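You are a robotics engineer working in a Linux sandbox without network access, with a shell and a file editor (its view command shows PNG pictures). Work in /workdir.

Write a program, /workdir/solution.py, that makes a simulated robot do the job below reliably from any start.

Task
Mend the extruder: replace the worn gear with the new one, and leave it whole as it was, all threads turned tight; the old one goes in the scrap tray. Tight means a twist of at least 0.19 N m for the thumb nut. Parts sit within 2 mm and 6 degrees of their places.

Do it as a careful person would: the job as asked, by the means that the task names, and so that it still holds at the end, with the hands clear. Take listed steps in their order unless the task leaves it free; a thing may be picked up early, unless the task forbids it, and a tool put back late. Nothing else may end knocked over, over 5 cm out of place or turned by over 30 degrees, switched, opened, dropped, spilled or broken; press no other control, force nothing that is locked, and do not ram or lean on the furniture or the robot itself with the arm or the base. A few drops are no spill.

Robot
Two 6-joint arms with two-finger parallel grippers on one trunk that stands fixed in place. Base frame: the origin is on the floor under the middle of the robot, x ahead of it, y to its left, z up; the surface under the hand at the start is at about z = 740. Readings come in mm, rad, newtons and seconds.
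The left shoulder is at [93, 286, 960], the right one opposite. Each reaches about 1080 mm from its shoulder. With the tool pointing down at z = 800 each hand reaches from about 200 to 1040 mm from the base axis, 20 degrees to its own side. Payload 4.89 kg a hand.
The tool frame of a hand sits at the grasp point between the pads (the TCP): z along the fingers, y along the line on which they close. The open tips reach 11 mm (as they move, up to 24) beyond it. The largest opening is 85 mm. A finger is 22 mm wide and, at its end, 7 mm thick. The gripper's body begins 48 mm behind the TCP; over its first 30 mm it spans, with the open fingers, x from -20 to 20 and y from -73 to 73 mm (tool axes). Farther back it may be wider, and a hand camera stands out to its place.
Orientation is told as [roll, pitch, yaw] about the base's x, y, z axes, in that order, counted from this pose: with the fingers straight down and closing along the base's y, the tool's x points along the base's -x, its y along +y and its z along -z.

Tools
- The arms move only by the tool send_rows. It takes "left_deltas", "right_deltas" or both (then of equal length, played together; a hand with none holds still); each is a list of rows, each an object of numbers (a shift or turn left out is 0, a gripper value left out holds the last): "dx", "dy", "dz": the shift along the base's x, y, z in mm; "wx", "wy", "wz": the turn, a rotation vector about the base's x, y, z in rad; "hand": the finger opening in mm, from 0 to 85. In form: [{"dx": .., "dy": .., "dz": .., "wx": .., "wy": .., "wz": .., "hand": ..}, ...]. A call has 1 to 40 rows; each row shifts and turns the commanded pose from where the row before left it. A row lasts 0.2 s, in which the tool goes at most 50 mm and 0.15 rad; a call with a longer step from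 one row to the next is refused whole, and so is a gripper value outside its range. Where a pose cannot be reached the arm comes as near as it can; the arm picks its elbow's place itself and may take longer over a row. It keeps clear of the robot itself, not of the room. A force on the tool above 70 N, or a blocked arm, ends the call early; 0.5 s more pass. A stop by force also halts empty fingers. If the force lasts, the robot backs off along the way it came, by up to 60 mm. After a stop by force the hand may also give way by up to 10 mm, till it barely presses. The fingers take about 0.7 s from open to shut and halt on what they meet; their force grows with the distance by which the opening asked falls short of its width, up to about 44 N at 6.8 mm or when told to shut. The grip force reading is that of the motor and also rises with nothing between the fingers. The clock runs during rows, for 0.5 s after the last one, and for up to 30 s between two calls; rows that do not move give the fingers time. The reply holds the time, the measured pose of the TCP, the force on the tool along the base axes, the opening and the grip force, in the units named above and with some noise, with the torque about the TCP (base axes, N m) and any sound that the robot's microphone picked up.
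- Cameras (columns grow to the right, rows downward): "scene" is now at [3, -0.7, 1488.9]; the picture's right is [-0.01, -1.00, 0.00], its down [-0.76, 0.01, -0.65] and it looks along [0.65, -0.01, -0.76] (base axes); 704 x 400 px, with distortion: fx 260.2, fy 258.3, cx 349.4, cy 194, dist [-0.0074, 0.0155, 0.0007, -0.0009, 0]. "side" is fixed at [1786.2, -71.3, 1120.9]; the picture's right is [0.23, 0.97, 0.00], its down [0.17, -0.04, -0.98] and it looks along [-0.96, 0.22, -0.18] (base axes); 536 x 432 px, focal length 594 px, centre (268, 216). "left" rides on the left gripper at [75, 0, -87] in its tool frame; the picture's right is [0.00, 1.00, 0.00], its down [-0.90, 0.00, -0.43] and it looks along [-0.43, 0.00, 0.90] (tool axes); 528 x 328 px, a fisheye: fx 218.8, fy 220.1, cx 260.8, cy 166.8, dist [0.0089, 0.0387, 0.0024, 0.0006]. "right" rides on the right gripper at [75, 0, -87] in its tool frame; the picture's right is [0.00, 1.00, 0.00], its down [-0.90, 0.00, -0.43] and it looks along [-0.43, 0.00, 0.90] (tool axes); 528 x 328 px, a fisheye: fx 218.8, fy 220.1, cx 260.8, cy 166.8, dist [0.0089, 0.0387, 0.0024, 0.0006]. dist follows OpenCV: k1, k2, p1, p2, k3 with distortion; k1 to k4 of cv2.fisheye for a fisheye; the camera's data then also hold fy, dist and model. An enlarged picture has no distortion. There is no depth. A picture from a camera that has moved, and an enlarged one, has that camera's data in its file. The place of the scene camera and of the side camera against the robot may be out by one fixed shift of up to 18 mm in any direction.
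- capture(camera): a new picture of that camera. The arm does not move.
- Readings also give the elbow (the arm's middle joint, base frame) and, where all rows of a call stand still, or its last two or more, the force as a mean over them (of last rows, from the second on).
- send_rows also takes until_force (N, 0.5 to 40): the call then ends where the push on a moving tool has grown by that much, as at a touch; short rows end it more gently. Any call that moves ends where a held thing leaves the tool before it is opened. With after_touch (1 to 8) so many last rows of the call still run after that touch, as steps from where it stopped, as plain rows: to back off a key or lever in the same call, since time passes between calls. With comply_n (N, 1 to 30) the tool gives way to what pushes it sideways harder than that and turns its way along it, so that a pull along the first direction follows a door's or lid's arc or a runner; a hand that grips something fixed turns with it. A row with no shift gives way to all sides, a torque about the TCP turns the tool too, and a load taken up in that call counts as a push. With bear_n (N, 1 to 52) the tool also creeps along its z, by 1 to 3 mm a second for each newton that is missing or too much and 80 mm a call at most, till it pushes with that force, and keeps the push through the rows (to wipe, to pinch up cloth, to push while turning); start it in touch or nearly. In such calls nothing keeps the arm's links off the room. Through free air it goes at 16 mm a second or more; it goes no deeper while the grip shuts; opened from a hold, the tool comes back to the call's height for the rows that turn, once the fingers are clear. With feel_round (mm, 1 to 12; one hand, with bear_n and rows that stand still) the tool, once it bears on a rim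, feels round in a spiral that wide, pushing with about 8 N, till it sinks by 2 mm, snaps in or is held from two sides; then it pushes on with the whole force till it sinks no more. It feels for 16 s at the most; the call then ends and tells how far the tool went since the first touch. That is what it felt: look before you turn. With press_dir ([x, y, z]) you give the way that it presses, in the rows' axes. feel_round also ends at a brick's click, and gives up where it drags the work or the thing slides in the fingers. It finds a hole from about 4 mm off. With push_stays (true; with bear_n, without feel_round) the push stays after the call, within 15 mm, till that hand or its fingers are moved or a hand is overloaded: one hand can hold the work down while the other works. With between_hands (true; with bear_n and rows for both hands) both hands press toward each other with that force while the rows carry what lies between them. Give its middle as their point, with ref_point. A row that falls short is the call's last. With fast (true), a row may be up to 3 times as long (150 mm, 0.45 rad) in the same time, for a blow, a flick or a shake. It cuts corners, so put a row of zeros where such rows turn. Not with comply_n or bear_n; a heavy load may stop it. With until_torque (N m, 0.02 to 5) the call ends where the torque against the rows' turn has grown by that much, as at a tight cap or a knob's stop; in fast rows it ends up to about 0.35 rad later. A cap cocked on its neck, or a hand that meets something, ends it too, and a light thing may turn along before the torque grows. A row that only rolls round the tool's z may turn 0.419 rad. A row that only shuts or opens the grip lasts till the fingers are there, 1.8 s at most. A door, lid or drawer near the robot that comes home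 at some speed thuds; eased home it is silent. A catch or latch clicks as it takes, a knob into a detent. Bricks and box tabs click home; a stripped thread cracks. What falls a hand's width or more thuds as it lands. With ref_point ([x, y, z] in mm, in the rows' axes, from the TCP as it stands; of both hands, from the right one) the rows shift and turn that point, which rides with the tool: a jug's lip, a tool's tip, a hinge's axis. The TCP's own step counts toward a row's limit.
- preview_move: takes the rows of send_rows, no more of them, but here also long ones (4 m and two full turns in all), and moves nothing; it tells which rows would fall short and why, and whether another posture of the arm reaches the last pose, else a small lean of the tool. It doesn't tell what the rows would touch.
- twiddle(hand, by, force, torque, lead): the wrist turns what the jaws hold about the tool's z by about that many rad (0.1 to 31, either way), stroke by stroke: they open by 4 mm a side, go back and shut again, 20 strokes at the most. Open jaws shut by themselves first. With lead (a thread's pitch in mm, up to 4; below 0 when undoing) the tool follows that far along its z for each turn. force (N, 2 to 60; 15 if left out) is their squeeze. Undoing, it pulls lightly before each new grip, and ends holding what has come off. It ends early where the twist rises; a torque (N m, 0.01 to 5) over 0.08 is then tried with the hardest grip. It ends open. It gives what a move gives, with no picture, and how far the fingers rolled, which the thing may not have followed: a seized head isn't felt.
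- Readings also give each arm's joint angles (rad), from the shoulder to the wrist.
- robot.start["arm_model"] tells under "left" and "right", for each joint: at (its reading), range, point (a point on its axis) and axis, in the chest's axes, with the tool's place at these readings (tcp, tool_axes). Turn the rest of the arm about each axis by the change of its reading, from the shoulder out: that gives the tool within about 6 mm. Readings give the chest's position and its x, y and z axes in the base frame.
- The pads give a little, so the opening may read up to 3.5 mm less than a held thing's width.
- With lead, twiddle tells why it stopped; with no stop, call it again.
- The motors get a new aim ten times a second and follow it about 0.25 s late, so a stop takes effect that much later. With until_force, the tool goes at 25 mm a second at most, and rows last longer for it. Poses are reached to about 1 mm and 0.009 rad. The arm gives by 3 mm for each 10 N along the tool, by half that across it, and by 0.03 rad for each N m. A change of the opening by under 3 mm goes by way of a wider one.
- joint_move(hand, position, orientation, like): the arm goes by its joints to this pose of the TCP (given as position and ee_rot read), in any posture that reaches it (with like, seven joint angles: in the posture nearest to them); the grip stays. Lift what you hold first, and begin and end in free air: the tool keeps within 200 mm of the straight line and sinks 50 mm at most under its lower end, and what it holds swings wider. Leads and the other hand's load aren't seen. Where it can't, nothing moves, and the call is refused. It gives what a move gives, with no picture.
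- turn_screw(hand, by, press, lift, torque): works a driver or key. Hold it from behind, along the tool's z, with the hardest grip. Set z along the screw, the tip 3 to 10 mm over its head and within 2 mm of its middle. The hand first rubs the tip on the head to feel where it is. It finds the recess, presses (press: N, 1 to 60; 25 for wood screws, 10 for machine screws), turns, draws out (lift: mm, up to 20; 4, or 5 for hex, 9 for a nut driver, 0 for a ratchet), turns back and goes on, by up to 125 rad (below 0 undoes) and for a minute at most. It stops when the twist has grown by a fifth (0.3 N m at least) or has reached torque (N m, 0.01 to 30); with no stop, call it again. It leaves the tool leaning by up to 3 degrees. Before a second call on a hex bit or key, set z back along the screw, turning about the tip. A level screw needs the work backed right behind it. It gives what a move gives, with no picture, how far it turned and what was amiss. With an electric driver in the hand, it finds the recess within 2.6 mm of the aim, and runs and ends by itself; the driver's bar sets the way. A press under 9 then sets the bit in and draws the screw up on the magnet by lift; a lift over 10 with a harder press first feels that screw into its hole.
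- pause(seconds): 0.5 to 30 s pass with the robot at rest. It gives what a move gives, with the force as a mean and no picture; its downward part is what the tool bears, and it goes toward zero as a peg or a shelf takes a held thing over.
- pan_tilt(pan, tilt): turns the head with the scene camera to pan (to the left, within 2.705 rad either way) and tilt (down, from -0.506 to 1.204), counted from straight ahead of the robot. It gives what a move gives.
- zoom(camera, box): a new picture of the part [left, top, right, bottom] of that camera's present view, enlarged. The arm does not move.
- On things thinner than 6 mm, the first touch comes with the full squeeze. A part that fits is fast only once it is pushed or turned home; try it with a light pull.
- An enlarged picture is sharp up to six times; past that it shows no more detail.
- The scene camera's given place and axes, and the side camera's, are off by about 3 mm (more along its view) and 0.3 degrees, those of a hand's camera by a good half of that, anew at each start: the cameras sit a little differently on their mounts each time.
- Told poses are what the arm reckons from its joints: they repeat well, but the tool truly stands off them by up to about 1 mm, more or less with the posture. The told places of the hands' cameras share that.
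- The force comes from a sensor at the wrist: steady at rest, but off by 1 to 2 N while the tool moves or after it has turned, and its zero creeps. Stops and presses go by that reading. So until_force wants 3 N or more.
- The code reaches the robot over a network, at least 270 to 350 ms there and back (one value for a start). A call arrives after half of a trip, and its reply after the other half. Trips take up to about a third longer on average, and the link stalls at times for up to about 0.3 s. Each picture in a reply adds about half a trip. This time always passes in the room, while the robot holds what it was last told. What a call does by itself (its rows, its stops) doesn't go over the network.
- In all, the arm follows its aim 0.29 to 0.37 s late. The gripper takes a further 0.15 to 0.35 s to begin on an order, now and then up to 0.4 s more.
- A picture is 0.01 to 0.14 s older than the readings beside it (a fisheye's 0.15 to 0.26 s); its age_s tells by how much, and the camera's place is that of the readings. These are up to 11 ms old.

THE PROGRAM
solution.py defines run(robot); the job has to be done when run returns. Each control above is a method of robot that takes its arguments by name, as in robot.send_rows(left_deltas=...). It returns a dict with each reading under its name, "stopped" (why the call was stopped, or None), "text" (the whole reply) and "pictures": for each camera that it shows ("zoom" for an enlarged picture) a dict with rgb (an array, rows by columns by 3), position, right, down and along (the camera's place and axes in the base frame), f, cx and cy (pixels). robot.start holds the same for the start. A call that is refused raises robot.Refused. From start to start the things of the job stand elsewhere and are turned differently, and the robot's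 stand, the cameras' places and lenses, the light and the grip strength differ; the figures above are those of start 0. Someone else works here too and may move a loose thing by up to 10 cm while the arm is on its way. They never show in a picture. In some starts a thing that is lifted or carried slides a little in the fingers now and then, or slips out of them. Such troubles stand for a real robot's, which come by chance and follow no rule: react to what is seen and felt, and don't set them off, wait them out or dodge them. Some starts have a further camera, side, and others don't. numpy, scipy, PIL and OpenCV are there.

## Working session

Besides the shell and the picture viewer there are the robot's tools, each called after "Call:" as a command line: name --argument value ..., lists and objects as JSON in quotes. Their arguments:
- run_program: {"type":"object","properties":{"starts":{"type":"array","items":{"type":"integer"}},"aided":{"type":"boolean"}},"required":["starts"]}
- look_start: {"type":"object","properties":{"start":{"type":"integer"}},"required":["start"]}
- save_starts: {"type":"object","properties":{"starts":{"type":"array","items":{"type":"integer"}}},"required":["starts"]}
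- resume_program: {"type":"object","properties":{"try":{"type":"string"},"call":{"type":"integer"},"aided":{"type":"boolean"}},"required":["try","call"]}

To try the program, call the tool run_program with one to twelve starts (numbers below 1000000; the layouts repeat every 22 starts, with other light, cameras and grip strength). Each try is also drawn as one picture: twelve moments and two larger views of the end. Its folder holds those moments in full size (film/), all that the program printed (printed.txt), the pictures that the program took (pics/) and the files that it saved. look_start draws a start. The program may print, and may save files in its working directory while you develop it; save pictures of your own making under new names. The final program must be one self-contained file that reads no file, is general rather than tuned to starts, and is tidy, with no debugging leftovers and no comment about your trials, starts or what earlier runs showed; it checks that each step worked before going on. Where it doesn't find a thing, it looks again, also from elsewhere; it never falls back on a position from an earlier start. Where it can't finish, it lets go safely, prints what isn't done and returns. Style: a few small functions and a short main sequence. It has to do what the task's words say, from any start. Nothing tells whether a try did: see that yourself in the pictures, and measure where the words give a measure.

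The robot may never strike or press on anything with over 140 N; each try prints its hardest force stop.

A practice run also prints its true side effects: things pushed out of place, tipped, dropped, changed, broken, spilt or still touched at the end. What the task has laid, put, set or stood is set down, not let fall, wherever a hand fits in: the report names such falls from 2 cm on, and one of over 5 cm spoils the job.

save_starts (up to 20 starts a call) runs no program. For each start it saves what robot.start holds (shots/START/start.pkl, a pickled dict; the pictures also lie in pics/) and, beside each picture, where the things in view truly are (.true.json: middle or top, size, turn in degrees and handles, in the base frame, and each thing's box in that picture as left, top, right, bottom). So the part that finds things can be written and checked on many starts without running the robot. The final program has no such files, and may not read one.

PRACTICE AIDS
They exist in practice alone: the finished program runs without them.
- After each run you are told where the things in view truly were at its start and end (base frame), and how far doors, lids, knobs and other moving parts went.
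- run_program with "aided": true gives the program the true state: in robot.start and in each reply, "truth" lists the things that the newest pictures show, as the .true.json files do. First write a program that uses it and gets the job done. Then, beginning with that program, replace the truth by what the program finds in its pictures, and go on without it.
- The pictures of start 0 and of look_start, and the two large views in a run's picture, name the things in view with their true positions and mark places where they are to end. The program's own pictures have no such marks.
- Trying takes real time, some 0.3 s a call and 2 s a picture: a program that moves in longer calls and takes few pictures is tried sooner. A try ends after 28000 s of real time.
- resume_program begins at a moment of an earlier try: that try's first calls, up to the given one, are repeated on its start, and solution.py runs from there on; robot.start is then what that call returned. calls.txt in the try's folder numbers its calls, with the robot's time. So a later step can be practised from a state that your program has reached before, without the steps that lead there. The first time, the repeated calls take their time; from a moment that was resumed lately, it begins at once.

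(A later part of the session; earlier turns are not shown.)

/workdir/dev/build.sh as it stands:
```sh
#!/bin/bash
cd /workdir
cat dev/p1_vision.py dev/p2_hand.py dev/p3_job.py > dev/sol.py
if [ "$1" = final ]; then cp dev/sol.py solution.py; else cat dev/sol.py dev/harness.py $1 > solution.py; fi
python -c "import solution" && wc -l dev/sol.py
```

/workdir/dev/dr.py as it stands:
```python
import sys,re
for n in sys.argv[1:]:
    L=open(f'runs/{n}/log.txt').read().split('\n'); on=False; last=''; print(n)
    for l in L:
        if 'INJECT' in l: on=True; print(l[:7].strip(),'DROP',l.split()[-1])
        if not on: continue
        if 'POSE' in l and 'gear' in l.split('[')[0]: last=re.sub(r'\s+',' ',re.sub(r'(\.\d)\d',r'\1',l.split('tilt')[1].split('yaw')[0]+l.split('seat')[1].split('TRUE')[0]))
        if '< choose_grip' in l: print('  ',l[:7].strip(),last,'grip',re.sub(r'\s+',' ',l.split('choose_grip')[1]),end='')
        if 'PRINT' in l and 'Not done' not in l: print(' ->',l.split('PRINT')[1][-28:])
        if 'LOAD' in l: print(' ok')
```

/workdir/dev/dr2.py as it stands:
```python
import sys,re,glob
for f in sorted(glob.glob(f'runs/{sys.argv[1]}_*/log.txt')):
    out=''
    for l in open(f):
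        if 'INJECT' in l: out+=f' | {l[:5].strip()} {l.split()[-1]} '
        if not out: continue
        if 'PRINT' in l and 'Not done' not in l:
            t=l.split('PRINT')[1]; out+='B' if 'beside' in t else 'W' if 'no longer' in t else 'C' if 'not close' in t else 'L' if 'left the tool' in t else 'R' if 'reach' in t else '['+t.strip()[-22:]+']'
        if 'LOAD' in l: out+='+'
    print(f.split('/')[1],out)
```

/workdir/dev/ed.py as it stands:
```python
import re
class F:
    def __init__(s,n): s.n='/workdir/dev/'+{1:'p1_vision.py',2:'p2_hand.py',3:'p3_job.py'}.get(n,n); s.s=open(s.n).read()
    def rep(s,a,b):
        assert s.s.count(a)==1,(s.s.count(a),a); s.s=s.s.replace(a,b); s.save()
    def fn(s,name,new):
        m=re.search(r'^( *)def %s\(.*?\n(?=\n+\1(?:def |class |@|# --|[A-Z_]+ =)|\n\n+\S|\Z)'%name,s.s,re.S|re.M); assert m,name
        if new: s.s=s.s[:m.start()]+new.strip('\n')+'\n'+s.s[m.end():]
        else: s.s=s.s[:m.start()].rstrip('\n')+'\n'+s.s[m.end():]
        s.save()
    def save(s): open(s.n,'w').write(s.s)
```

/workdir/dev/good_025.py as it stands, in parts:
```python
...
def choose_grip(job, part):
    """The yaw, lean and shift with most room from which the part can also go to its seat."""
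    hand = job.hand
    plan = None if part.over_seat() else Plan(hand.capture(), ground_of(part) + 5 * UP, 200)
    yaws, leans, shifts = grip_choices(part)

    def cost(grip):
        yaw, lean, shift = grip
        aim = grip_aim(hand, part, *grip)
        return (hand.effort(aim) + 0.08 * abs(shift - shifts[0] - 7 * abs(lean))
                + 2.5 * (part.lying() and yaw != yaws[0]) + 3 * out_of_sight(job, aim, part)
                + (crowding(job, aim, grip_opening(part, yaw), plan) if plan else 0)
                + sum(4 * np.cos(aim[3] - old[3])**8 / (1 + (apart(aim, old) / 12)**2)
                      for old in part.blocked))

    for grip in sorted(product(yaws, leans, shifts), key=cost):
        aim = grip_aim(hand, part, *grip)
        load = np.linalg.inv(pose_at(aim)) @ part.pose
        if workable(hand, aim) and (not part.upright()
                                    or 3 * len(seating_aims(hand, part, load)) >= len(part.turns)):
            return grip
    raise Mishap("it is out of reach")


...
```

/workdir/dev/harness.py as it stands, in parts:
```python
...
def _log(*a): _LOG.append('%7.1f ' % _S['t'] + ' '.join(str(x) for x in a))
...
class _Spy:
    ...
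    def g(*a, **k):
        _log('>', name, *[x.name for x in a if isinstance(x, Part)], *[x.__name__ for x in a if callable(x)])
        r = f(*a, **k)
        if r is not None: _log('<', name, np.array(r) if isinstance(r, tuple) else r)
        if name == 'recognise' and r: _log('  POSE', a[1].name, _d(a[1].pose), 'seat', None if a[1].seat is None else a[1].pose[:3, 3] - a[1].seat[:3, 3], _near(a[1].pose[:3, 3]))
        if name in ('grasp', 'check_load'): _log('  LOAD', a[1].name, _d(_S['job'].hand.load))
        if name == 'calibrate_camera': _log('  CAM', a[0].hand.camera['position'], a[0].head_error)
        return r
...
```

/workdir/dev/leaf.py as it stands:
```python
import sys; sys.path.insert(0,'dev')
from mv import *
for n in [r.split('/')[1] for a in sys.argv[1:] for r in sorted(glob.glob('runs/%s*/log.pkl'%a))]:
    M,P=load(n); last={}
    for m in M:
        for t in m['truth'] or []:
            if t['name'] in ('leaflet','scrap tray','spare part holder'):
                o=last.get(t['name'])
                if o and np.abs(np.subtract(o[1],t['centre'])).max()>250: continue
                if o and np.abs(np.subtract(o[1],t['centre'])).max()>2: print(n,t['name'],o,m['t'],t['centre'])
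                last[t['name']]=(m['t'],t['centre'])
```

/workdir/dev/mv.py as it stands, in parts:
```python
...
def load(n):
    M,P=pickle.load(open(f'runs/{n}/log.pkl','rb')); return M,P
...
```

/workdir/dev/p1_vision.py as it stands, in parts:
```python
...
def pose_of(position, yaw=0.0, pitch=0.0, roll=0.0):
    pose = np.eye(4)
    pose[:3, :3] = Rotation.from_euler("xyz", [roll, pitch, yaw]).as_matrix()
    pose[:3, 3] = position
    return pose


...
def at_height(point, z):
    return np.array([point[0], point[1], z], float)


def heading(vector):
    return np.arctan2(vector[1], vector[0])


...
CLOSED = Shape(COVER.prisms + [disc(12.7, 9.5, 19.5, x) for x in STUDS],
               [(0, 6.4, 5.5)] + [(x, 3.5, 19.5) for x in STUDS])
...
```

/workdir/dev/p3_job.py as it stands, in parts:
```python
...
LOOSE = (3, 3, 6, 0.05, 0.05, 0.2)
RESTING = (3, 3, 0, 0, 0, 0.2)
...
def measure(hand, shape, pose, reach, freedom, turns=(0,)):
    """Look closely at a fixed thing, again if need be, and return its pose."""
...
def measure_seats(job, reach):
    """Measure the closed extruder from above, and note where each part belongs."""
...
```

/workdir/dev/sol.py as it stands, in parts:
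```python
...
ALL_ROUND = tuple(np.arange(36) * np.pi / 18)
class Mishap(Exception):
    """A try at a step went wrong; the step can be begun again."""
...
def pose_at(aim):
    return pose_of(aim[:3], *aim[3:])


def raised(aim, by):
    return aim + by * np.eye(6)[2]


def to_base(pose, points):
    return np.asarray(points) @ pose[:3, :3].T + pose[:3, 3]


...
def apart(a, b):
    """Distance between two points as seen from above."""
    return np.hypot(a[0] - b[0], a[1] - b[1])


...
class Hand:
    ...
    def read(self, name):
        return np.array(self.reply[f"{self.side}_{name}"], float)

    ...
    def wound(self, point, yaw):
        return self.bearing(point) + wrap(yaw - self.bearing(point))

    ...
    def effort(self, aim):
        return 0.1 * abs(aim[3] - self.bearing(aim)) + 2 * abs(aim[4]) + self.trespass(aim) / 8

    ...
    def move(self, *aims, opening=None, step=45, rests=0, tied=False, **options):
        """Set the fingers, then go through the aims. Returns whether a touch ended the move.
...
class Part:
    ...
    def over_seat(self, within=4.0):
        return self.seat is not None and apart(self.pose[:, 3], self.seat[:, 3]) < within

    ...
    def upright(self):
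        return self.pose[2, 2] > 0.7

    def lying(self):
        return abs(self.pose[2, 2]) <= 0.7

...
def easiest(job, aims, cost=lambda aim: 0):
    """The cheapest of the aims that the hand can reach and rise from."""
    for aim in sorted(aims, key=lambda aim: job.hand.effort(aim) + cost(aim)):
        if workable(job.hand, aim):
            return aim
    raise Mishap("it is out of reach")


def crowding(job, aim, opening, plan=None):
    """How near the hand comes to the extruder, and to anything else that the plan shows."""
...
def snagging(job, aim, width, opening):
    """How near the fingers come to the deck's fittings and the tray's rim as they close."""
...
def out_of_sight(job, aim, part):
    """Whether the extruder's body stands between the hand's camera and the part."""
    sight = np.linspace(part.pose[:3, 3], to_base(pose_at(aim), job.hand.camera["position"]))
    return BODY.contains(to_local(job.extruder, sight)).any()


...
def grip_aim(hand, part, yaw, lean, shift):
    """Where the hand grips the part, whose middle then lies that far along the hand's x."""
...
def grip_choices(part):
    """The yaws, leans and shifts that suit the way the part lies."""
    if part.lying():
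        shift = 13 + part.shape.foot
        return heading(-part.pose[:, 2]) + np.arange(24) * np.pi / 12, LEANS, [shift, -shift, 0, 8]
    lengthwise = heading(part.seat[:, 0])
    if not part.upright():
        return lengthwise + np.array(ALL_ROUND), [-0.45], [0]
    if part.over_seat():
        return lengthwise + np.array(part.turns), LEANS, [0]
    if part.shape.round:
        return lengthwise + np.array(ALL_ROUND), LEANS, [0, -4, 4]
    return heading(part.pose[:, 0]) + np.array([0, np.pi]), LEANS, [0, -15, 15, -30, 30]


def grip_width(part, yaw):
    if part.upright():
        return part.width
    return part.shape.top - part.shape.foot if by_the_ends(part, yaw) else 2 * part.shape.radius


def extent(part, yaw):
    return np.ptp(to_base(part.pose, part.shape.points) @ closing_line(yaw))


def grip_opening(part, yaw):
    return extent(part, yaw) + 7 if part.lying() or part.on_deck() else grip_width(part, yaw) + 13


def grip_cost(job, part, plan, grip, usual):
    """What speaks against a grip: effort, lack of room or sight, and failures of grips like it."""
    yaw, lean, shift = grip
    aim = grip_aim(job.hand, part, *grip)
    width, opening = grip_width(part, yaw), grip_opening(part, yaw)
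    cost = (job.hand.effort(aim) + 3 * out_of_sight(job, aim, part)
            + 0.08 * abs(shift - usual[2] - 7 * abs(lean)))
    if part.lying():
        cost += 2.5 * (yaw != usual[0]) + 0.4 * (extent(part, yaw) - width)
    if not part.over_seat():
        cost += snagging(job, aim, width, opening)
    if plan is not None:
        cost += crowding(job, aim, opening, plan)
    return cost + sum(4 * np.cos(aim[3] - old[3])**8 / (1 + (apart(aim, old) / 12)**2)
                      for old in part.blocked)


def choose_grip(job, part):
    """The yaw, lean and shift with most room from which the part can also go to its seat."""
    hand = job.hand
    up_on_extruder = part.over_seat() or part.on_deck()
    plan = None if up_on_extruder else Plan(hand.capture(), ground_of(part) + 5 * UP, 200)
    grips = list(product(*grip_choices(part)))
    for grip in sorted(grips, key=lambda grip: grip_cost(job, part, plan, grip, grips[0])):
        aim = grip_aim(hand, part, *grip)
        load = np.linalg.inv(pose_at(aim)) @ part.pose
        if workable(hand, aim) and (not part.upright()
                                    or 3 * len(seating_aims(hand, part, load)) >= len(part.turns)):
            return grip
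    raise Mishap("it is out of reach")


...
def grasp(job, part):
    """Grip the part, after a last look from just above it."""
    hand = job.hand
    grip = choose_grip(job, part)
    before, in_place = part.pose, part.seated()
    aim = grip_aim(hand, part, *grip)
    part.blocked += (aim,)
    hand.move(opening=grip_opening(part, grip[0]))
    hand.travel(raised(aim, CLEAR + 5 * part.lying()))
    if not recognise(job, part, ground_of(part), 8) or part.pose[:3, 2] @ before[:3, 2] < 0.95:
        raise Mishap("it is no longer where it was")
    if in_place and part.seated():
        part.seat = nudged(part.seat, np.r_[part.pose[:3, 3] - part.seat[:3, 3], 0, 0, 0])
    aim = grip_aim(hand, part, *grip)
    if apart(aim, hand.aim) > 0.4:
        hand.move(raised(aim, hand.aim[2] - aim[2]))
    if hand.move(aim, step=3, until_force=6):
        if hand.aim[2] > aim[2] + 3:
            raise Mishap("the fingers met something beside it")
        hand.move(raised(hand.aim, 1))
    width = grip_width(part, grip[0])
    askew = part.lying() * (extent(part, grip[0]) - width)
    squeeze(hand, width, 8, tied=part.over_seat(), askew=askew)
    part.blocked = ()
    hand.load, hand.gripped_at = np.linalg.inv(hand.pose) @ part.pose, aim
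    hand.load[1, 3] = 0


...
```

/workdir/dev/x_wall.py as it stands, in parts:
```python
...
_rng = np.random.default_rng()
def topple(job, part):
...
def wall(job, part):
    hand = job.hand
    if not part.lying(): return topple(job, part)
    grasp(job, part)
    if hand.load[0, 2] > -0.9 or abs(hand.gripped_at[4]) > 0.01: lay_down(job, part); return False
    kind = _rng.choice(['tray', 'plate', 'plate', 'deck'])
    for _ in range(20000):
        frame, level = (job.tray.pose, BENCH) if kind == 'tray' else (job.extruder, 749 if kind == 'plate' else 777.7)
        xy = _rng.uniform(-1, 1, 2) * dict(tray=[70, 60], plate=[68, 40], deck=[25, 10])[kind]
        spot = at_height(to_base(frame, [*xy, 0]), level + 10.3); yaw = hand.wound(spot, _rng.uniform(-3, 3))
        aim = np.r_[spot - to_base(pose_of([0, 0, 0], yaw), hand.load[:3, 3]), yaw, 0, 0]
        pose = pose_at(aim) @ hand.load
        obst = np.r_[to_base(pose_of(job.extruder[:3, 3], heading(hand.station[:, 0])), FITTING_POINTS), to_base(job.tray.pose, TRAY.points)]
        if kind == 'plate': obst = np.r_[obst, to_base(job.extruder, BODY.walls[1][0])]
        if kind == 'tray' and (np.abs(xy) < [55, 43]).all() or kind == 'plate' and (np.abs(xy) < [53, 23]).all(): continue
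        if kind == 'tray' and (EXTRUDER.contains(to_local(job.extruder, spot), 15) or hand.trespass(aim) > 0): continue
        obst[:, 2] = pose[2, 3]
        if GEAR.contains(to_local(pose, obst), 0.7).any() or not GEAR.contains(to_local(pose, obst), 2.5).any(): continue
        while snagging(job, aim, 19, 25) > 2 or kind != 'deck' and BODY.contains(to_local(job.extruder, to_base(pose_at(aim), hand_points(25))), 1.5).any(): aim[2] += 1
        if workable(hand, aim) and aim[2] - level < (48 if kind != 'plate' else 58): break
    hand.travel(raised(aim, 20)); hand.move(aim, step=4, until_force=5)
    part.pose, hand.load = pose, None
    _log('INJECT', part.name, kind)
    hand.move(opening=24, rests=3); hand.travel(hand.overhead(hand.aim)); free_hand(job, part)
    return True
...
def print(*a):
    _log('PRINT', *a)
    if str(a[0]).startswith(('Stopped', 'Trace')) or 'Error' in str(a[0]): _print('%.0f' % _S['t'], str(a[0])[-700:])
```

```bash
cd /workdir/dev; python - <<'E'
from ed import F
F(3).rep("def measure_seats(job, reach):","def measure_seats(job, reach, freedom):")
F(3).rep("""    pose = measure(job.hand, CLOSED, job.extruder, reach, RESTING, np.arange(-4, 5) * 0.04)
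""","""    seen = measure(job.hand, CLOSED, job.extruder, reach, freedom, np.arange(-4, 5) * 0.04)
    pose = pose_of(at_height(seen[:, 3], job.extruder[2, 3]), heading(seen[:, 0]))
""")
F(3).rep("measure_seats(job, 40)","measure_seats(job, 40, LOOSE)")
F(3).rep("measure_seats(job, 8)","measure_seats(job, 8, RESTING)")
E
cd ..; dev/build.sh dev/x_wall.py; python dev/dr.py 027_start303 | sed -n 2,16p | cut -c1-110;  python dev/dr.py 027_start311 | sed -n '3,6p;13,17p' | cut -c1-110; g(){ grep -E "^ +($2)\.[0-9] +M[0-9]+" runs/$1/log.txt | grep -oE 'M[0-9]+' | tr -d M | tail -2; }; t=$(grep -m1 'beside' runs/027_start311/log.txt | awk '{print int($1/10)}'); python dev/mv.py 027_start303 $(g 027_start303 '5[34][0-9]') 027_start311 $(g 027_start311 "($((t-1))|$t)[0-9]")
```

```text
1353 dev/sol.py
373.3 DROP plate
   381.9  98.7/128 [-77.4 54.3 -36.7]  grip  [-0.9 0. 4. ] ok
 -> pose is now the measured one
   407.7  90.0/131 [-79.4 55.1 -37.3 ]  grip  [-0.86 0. 4. ] ok
426.7 DROP plate
   435.2  0.0/0 [ 85.8 17.1 -38. ]  grip  [0.44 0. 0. ] ok
 -> pose is now the measured one
   467.5  0.0/0 [-114.5 -42.7 -38. ]  grip  [5.33 0. 0. ] ok
   504.8  105.0/109 [-30.4 146.5 -37.0]  grip  [-1.23 0. 4. ] ok
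525.2 DROP plate
   540.0  180.0/-19 [ 5.7 45.4 -29. ]  grip  [ 3.93 -0.45 0. ] -> gers met something beside it
   565.3  180.0/-6 [ 5.8 45.1 -29. ]  grip  [ 0.27 -0.45 0. ] -> it is no longer where it was
   607.1  180.0/-23 [ 5.9 45.3 -29. ]  grip  [ 3.93 -0.45 0. ] -> gers met something beside it
   632.0  180.0/-17 [ 5.7 45.5 -29. ]  grip  [ 4.45 -0.45 0. ] -> gers met something beside it
   658.2  180.0/-15 [ 5.8 44.9 -29. ]  grip  [ 0.27 -0.45 0. ] -> it is no longer where it was
   324.3  103.0/67 [ -6.4 -10.5 2.5 ]  grip  [ 0.65 -0.5 8. ] -> it is no longer where it was
   351.9  105.9/68 [ -6.4 -11.7 1.2]  grip  [ 3.8 -0.5 4. ] ok
 -> pose is now the measured one
   395.1  90.0/-159 [-159.8 -26.5 -37.3 ]  grip  [0.36 0. 4. ] ok
   526.8  104.2/149 [ 8.6 60.2 -26.7]  grip  [-0.55 -0.12 8. ] ok
   562.1  0.0/0 [-54.4 -6.0 -29. ]  grip  [5.67 0. 4. ] ok
 -> pose is now the measured one
   587.9  180.0/-46 [-25.7 35.9 -29. ]  grip  [ 5.5 -0.45 0. ] -> gers met something beside it
   606.0  177.6/-42 [-26.8 37.4 -25.3]  grip  [ 3.05 -0.45 0. ] -> it is no longer where it was
```

View /workdir/pics/a.png

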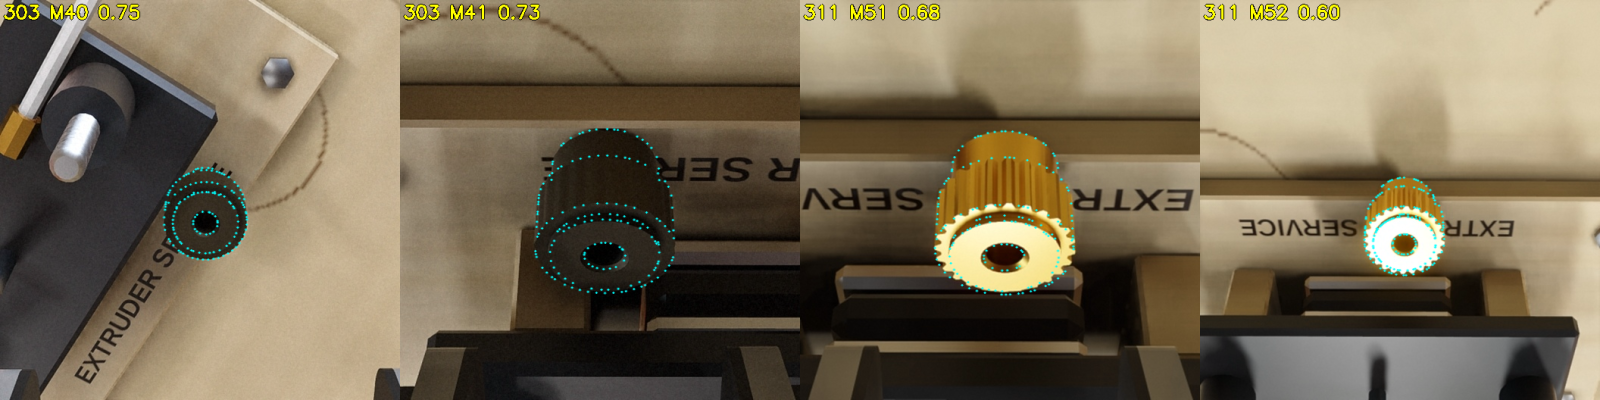

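```bash
cd /workdir/dev; python - <<'E'
from ed import F
F(3).rep("return lengthwise + np.array(ALL_ROUND), [-0.45], [0]","return lengthwise + np.array(ALL_ROUND), [-0.45, 0], [0, 4]")
F(3).fn('grip_cost','''
def tips_up(load):
    """Whether a part held in that pose comes nearer to upright as the hand leans over."""
    x, y, _ = load[:3, 2]
    return x < -0.35 and abs(y) < 0.35


def grip_cost(job, part, plan, grip, usual_shift):
    """What speaks against a grip: effort, lack of room or sight, and failures of grips like it."""
    yaw, lean, shift = grip
    aim = grip_aim(job.hand, part, *grip)
    width, opening = grip_width(part, yaw), grip_opening(part, yaw)
    cost = (job.hand.effort(aim) + 3 * out_of_sight(job, aim, part)
            + 0.08 * abs(shift - usual_shift - 7 * abs(lean)) + 0.4 * skew(part, yaw))
    if not part.upright() and not tips_up(np.linalg.inv(pose_at(aim)) @ part.pose):
        cost += 2.5
    if not part.over_seat():
        cost += snagging(job, aim, width, opening)
    if plan is not None:
        cost += crowding(job, aim, opening, plan)
    return cost + sum(4 * np.cos(aim[3] - old[3])**8 / (1 + (apart(aim, old) / 12)**2)
                      for old in part.blocked)
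''')
F(3).rep("""    grips = list(product(*grip_choices(part)))
    for grip in sorted(grips, key=lambda grip: grip_cost(job, part, plan, grip, grips[0])):
""","""    yaws, leans, shifts = grip_choices(part)
    grips = product(yaws, leans, shifts)
    for grip in sorted(grips, key=lambda grip: grip_cost(job, part, plan, grip, shifts[0])):
""")
F(3).rep("""def grip_opening(part, yaw):""",'''def skew(part, yaw):
    """How much wider a lying part is for being gripped askew."""
    return extent(part, yaw) - grip_width(part, yaw) if part.lying() else 0.0


def grip_opening(part, yaw):''')
F(3).rep("""    width = grip_width(part, grip[0])
    askew = part.lying() * (extent(part, grip[0]) - width)
    squeeze(hand, width, 8, tied=part.over_seat(), askew=askew)
""","""    squeeze(hand, grip_width(part, grip[0]), 8, tied=part.over_seat(), slack=skew(part, grip[0]))
""")
F(3).fn('squeeze','''
def squeeze(hand, width, by, *aims, tied=True, slack=0.0):
    """Ask the fingers for that much less than the width, and go on to the aims."""
    hand.move(*aims, opening=width - by, tied=tied)
    if not -2.5 <= hand.read("grip_width") - width <= 2.5 + slack:
        raise Mishap("the fingers did not close on it")
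''')
f=F('x_wall.py')
f.rep("""    if not part.lying(): return topple(job, part)
    grasp(job, part)
    if hand.load[0, 2] > -0.9""","""    if not part.lying(): return topple(job, part)
    grasp(job, part)
    if _rng.random() < 0.25 and hand.load[0, 2] < -0.9 and abs(hand.gripped_at[4]) < 0.01:
        spots = [at_height(to_base(job.extruder, [_rng.uniform(-40, 40), s * 37, 0]), 759) for s in (1, -1)]
        aims = [np.r_[p - to_base(pose_of([0, 0, 0], y, -1.15), hand.load[:3, 3]), hand.wound(p, y), -1.15, 0] for p in spots for y in ALL_ROUND]
        aim = easiest(job, [raised(a, 4) for a in aims], lambda a: crowding(job, a, 30))
        _log('INJECT', part.name, 'flip')
    if hand.load[0, 2] > -0.9""") if 0 else None
E
cd ..; dev/build.sh dev/x_wall.py; awk 'length>100' dev/sol.py
```

```text
1362 dev/sol.py
```

Call:
run_program --starts '[303,307,311,315,324]' --aided true

```text
start 303: the program ran to its end; ended at 1130 s after 520 calls; force stops 0; side effects: none; picture: runs/028_start303/film.png
truly, at the start (base frame, mm): new gear middle [589.0, -16.0, 749.0], turned 166.0 degrees; extruder cover middle [795.0, 74.0, 804.0], turned 135.0 degrees; thumb nut middle [826.0, 44.0, 817.0], turned 135.0 degrees; thumb nut middle [765.0, 105.0, 817.0], turned 135.0 degrees; scrap top [761.0, -75.0, 744.0], turned 58.0 degrees; leaflet middle [560.0, -162.0, 873.0], turned 135.0 degrees; spare part holder middle [548.0, 81.0, 750.0], turned 135.0 degrees; scrap tray middle [761.0, -75.0, 751.0], turned 58.0 degrees
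truly, at the end (base frame, mm): new gear middle [796.0, 74.0, 787.0], turned -42.0 degrees; extruder cover middle [594.0, 198.0, 745.0], turned 170.0 degrees; thumb nut middle [685.0, 172.0, 747.0], turned -31.0 degrees; thumb nut middle [692.0, 12.0, 747.0], turned -64.0 degrees; worn gear middle [752.0, -73.0, 754.0], turned 63.0 degrees; scrap top [761.0, -75.0, 744.0], turned 58.0 degrees; green cloth middle [452.0, -735.0, 903.0], its own corners [[688.0, -752.0, 905.0], [446.0, -509.0, 903.0], [227.0, -716.0, 905.0], [468.0, -959.0, 903.0]], 100% lying open; leaflet middle [560.0, -162.0, 873.0], turned 135.0 degrees
1123 Stopped, because test over.

start 307: the program ran to its end; ended at 1001 s after 429 calls; force stops 0; side effects: none; picture: runs/028_start307/film.png
truly, at the start (base frame, mm): new gear middle [858.0, 275.0, 749.0], turned 52.0 degrees; extruder cover middle [902.0, 180.0, 804.0], turned 135.0 degrees; thumb nut middle [932.0, 150.0, 817.0], turned 135.0 degrees; thumb nut middle [871.0, 211.0, 817.0], turned 135.0 degrees; worn gear middle [902.0, 180.0, 787.0], turned 135.0 degrees; scrap top [851.0, 70.0, 744.0], turned 46.0 degrees; leaflet middle [722.0, -111.0, 873.0], turned 133.0 degrees; spare part holder middle [654.0, 187.0, 750.0], turned 135.0 degrees
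truly, at the end (base frame, mm): new gear middle [902.0, 180.0, 787.0], turned 45.0 degrees; extruder cover middle [678.0, 293.0, 745.0], turned 180.0 degrees; thumb nut middle [750.0, 206.0, 747.0], turned -64.0 degrees; thumb nut middle [687.0, 141.0, 747.0], turned -65.0 degrees; worn gear middle [851.0, 71.0, 754.0], turned -105.0 degrees; scrap top [851.0, 71.0, 744.0], turned 46.0 degrees; green cloth middle [558.0, -629.0, 903.0], its own corners [[794.0, -645.0, 905.0], [553.0, -403.0, 903.0], [333.0, -610.0, 905.0], [574.0, -853.0, 903.0]], 100% lying open
994 Stopped, because test over.

start 311: the program ran to its end; ended at 795 s after 292 calls; force stops 0; side effects: ex worn on the floor; picture: runs/028_start311/film.png
truly, at the start (base frame, mm): new gear middle [649.0, -59.0, 758.0], turned -12.0 degrees; extruder cover middle [704.0, -53.0, 804.0], turned -135.0 degrees; thumb nut middle [734.0, -22.0, 817.0], turned -135.0 degrees; thumb nut middle [673.0, -83.0, 817.0], turned -135.0 degrees; worn gear middle [704.0, -53.0, 787.0], turned -135.0 degrees; scrap top [839.0, 45.0, 744.0], turned 151.0 degrees; spare part holder middle [697.0, -300.0, 750.0], turned -135.0 degrees; leaflet middle [915.0, -282.0, 873.0], turned -133.0 degrees
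truly, at the end (base frame, mm): new gear middle [649.0, -59.0, 758.0], turned -12.0 degrees; extruder cover middle [492.0, -159.0, 745.0], turned 140.0 degrees; thumb nut middle [600.0, -157.0, 747.0], turned 15.0 degrees; thumb nut middle [624.0, 25.0, 747.0], turned 38.0 degrees; worn gear middle [505.0, 265.0, 10.0], turned -179.0 degrees; scrap top [839.0, 45.0, 744.0], turned 151.0 degrees; spare part holder middle [697.0, -300.0, 750.0], turned -135.0 degrees
789 Stopped, because the worn gear was not found.

start 315: the program ran to its end; ended at 956 s after 425 calls; force stops 0; side effects: none; picture: runs/028_start315/film.png
truly, at the start (base frame, mm): new gear middle [712.0, -76.0, 749.0], turned -78.0 degrees; extruder cover middle [760.0, 39.0, 804.0], turned 135.0 degrees; thumb nut middle [791.0, 8.0, 817.0], turned 135.0 degrees; thumb nut middle [730.0, 69.0, 817.0], turned 135.0 degrees; worn gear middle [760.0, 39.0, 787.0], turned 135.0 degrees; scrap top [833.0, -157.0, 744.0], turned 114.0 degrees; leaflet middle [493.0, -141.0, 873.0], turned 136.0 degrees; spare part holder middle [513.0, 46.0, 750.0], turned 135.0 degrees; scrap tray middle [833.0, -157.0, 751.0], turned 114.0 degrees; contour slice middle [875.0, -331.0, 745.0], turned 135.0 degrees; contour slice middle [930.0, -276.0, 745.0], turned 135.0 degrees
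truly, at the end (base frame, mm): new gear middle [760.0, 39.0, 787.0], turned 149.0 degrees; extruder cover middle [560.0, 159.0, 745.0], turned 170.0 degrees; thumb nut middle [656.0, 142.0, 747.0], turned -42.0 degrees; thumb nut middle [661.0, -30.0, 747.0], turned -75.0 degrees; worn gear middle [832.0, -157.0, 753.0], turned 79.0 degrees; scrap top [833.0, -157.0, 744.0], turned 114.0 degrees; leaflet middle [493.0, -141.0, 873.0], turned 136.0 degrees; green cloth middle [416.0, -770.0, 903.0], its own corners [[652.0, -787.0, 905.0], [411.0, -544.0, 903.0], [191.0, -751.0, 905.0], [433.0, -994.0, 903.0]], 100% lying open
949 Stopped, because test over.

start 324: the program ran to its end; ended at 959 s after 430 calls; force stops 0; side effects: none; picture: runs/028_start324/film.png
truly, at the start (base frame, mm): new gear middle [638.0, 178.0, 749.0], turned 133.0 degrees; extruder cover middle [795.0, 74.0, 804.0], turned 135.0 degrees; thumb nut middle [826.0, 44.0, 817.0], turned 135.0 degrees; thumb nut middle [765.0, 105.0, 817.0], turned 135.0 degrees; worn gear middle [795.0, 74.0, 787.0], turned 135.0 degrees; scrap top [814.0, -106.0, 744.0], turned 146.0 degrees; leaflet middle [555.0, -144.0, 873.0], turned 133.0 degrees; scrap tray middle [814.0, -106.0, 751.0], turned 146.0 degrees; spare part holder middle [548.0, 81.0, 750.0], turned 135.0 degrees
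truly, at the end (base frame, mm): new gear middle [796.0, 74.0, 787.0], turned 91.0 degrees; extruder cover middle [723.0, 222.0, 745.0], turned 170.0 degrees; thumb nut middle [662.0, 43.0, 747.0], turned -52.0 degrees; thumb nut middle [707.0, -23.0, 747.0], turned -88.0 degrees; worn gear middle [814.0, -105.0, 754.0], turned -116.0 degrees; scrap top [814.0, -106.0, 744.0], turned 146.0 degrees; green cloth middle [452.0, -735.0, 903.0], its own corners [[688.0, -752.0, 905.0], [446.0, -509.0, 903.0], [227.0, -716.0, 905.0], [468.0, -959.0, 903.0]], 100% lying open; leaflet middle [555.0, -144.0, 873.0], turned 133.0 degrees
952 Stopped, because test over.
```

```bash
cd /workdir; python dev/dr2.py 028; python dev/leaf.py 028; for r in runs/028_*; do python dev/dr.py $(basename $r) | grep -E ' 1[78][0-9]\.[0-9]/' | cut -c1-100 | head -5; done
```

```text
028_start303  | 301 plate BBB+L++L++ | 506 plate +L+ | 559 deck +++ | 683 plate W+L+++LBB+ | 846 plate +++++++ | 1042 plate +[shifted in the fingers]++[ed, because test over.]
028_start307  | 312 plate ++ | 382 tray + | 412 deck +L+++ | 548 tray +L++++ | 689 plate ++++++ | 888 tray ++++[ed, because test over.]
028_start311 
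028_start315  | 303 plate + | 344 deck ++ | 399 plate +++ | 507 plate ++L+++++ | 690 plate ++++ | 781 deck ++L++++[ed, because test over.]
028_start324  | 307 deck ++ | 365 tray ++ | 427 plate +++ | 540 deck +L+++++L+ | 714 plate BB++++++ | 910 deck ++[ed, because test over.]
   858.9  180.0/-8 [117.3 -6.3 -38. ]  grip  [ 0.79 -0.45 4. ] ok
   849.9  180.0/-15 [ -65.1 -197.8 -38. ]  grip  [ 3.93 -0.45 4. ] ok
```

```bash
cd /workdir; python dev/lg.py 028_start311 'see_to worn gear' 330 'PRINT|POSE worn|LOAD|TOUCH|h[0-9]' | cut -c1-130 | tail -9; python - <<'E'
import re,glob
import numpy as np
rows=[]
for f in sorted(glob.glob('runs/02[678]_*/log.txt')):
    cur=None
    for l in open(f):
        if 'POSE' in l: tilt=float(l.split('tilt')[1].split('/')[0]); z=float(re.findall(r'[-\d.]+',l.split('[')[1])[2])
        if '< choose_grip' in l: g=[float(x) for x in re.findall(r'[-\d.]+',l.split('grip')[1])]
        if ' w ' in l and '#' in l: w=float(l.split(' w ')[1].split()[0])
        if 'LOAD' in l and 'gear' in l and g: cur=[f[5:17],float(l[:7]),tilt,z,g[1],g[2],int(l.split('/')[1].split()[0]),w,'']; rows.append(cur); g=None
        if 'left the tool' in l and 'PRINT' in l and 'gear' in l and cur: cur[-1]='L row'+l.split('row')[1].split()[0]+' +%.0fs'%(float(l[:7])-cur[1])
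for r in rows:
    if (r[-1] or r[3]>780) and 45<r[2]<135: print(r[0][1:3]+r[0][-3:],*r[1:])
up=[r for r in rows if r[2]<45]; ly=[r for r in rows if 45<r[2]<135 and r[3]<780]; print('upright',len(up),sum(bool(r[-1]) for r in up),'lying',len(ly),sum(bool(r[-1]) for r in ly))
E
```

```text
 281.5 POSE worn gear [718.19 -33.94 787.] tilt 180.0/-21 yaw 159.0  TRUE worn gear [718.0 -34.0 787.0] yaw 54.0 tilt 180
 283.9 #113 n1 h26.4 [704.5 -53.1 868.2] y-0.466 F -2 -1 0 w 26.0 g 0.1 
 288.1 POSE worn gear [718.49 -33.95 787.] tilt 180.0/45 yaw -135.3  TRUE worn gear [718.0 -34.0 787.0] yaw 54.0 tilt 180
 294.3 #117 n1 h11.4 [715.2 -36.7 815.1] [0.0 -0.452 0.609] F 0 0 0 w 20.0 g 35.0 
 294.3 LOAD worn gear [-8.43 0. -27.14] tilt 154.1/180 yaw -169.1
 301.7 PRINT worn gear: stopped in row 29 (left hand): the held thing left the tool; the commanded pose is now the measured one
 302.9 #120 n1 h11.4 [567.1 -77.4 867.7] [0.0 0.021 -1.979] F 16 5 0 w 10.4 g 0.1 
 304.6 #121 n1 h18.4 [567.1 -77.4 867.7] [0.0 0.021 -1.979] F 16 5 1 w 18.5 g 0.0 
 307.9 #123 n1 h50.0 [567.1 -77.4 867.7] [0.0 0.021 -1.979] F 17 5 0 w 50.4 g 0.0 
26318 402.5 90.0 787.7 0.0 -4.0 180 19.6 
26321 381.4 90.0 787.7 -0.24 8.0 -18 20.7 
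26321 442.1 90.0 787.7 0.0 8.0 -107 18.1 
26321 761.0 90.0 787.7 -0.36 4.0 -180 19.6 
27300 294.9 102.4 750.77 0.0 4.0 -179 19.6 L row19 +5s
27300 936.0 104.4 787.77 -0.24 0.0 -179 19.6 
27300 1197.0 90.0 749.7 0.0 4.0 179 19.6 L row19 +5s
27300 1230.6 90.0 749.7 0.0 4.0 -180 19.6 L row12 +4s
27303 300.5 103.3 750.44 0.0 4.0 -179 19.5 L row8 +2s
27303 398.7 90.0 749.7 0.0 4.0 180 19.5 L row12 +3s
27311 371.6 103.4 787.95 -0.5 4.0 -151 21.3 L row1 +9s
27311 409.5 90.0 749.7 0.0 4.0 -180 20.0 L row8 +2s
27318 975.4 90.0 787.7 -0.12 -4.0 -60 22.1 L row16 +4s
27321 327.8 90.0 787.7 -0.12 4.0 180 19.6 
27321 585.6 103.9 787.41 -0.36 -4.0 -180 19.6 
27321 746.4 104.6 787.55 0.0 8.0 -88 18.8 
28303 527.5 90.0 749.7 0.0 8.0 -30 21.1 L row8 +3s
28303 592.2 90.0 787.7 -0.5 8.0 -16 19.9 
28303 723.7 90.0 758.7 0.0 8.0 0 19.5 L row7 +3s
28307 439.9 90.0 787.7 -0.24 8.0 -164 17.1 L row3 +1s
28307 464.9 90.0 787.7 0.0 8.0 180 19.5 
28307 571.1 104.1 747.27 -0.12 -4.0 -180 19.5 L row19 +10s
28315 366.8 103.7 788.44 -0.12 0.0 180 20.0 
28315 804.4 104.0 787.54 -0.5 8.0 179 19.1 
28324 327.6 90.0 787.7 -0.36 8.0 180 19.2 
28324 563.5 90.0 787.7 0.0 4.0 91 18.0 L row8 +3s
28324 585.6 90.0 787.7 0.0 0.0 -177 19.6 
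28324 680.6 90.0 749.7 0.0 4.0 -180 19.6 L row13 +3s
upright 93 10 lying 96 10
```

```bash
cd /workdir; python dev/lg.py 028_start311 294.4 345 '#' | cut -c1-100 | head -12; python - <<'E'
import re,glob
for f in sorted(glob.glob('runs/02[0-8]_*/log.txt')):
    hits=[]; prev=''; first=None
    for l in open(f):
        m=re.search(r'\[(\S+), (\S+), (\S+)\] \[.*?\] F \[(\S+), (\S+), (\S+)\]',l)
        if m:
            v=[float(x) for x in m.groups()]
            if v[2]>862 and max(map(abs,v[3:]))>9:
                hits.append((l[:7].strip(),round(max(map(abs,v[3:]))))); first=first or ('slip' if 'left the tool' in l else 'other')
    if hits: print(f[5:17],len(hits),hits[0],hits[-1],first)
E
```

```text
 301.7 #119 n40 [567.3 -77.2 867.6] [-0.002 0.023 -1.979] F 16 4 1 w 10.4 g 0.1 STOP stopped in row 
 302.9 #120 n1 h11.4 [567.1 -77.4 867.7] [0.0 0.021 -1.979] F 16 5 0 w 10.4 g 0.1 
 304.6 #121 n1 h18.4 [567.1 -77.4 867.7] [0.0 0.021 -1.979] F 16 5 1 w 18.5 g 0.0 
 306.2 #122 n3 [567.1 -77.4 867.7] [0.0 0.021 -1.979] F 16 5 1 w 18.5 g 0.1 
 307.9 #123 n1 h50.0 [567.1 -77.4 867.7] [0.0 0.021 -1.979] F 17 5 0 w 50.4 g 0.0 
 311.6 #124 n13 [719.0 -34.0 867.3] y-0.435 F 10 2 1 w 50.4 g 0.1 
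 317.2 #127 n8 [916.0 150.7 867.6] y-0.157 F 8 1 1 w 50.4 g 0.0 
 322.3 #129 n9 [718.9 -33.4 1010.2] y-0.433 F 10 2 1 w 50.4 g 0.0 
 326.5 #131 n13 [719.5 -34.0 867.9] y1.062 F 2 -2 2 w 50.4 g 0.1 
 334.7 #134 n13 [672.5 -83.8 868.4] y-0.515 F 10 2 1 w 50.4 g 0.0 
 340.5 #136 n12 [735.1 -22.0 868.0] y-1.911 F 17 5 1 w 50.4 g 0.1 
020_start178 1 ('346.9', 10) ('346.9', 10) other
021_start190 4 ('231.2', 11) ('259.3', 10) other
026_start311 62 ('21.3', 11) ('4277.3', 9) other
026_start321 1 ('556.9', 10) ('556.9', 10) other
027_start311 34 ('20.3', 11) ('1139.4', 11) other
027_start318 3 ('669.4', 11) ('1016.3', 11) other
027_start321 1 ('424.4', 10) ('424.4', 10) other
028_start311 26 ('20.8', 11) ('582.1', 13) other
028_start324 1 ('303.4', 10) ('303.4', 10) other
```

```bash
cd /workdir; dev/build.sh final; grep -n -i -E 'harness|truth|pickle|open\(|INJECT' solution.py; awk 'length>100' solution.py
```

```text
1362 dev/sol.py
```

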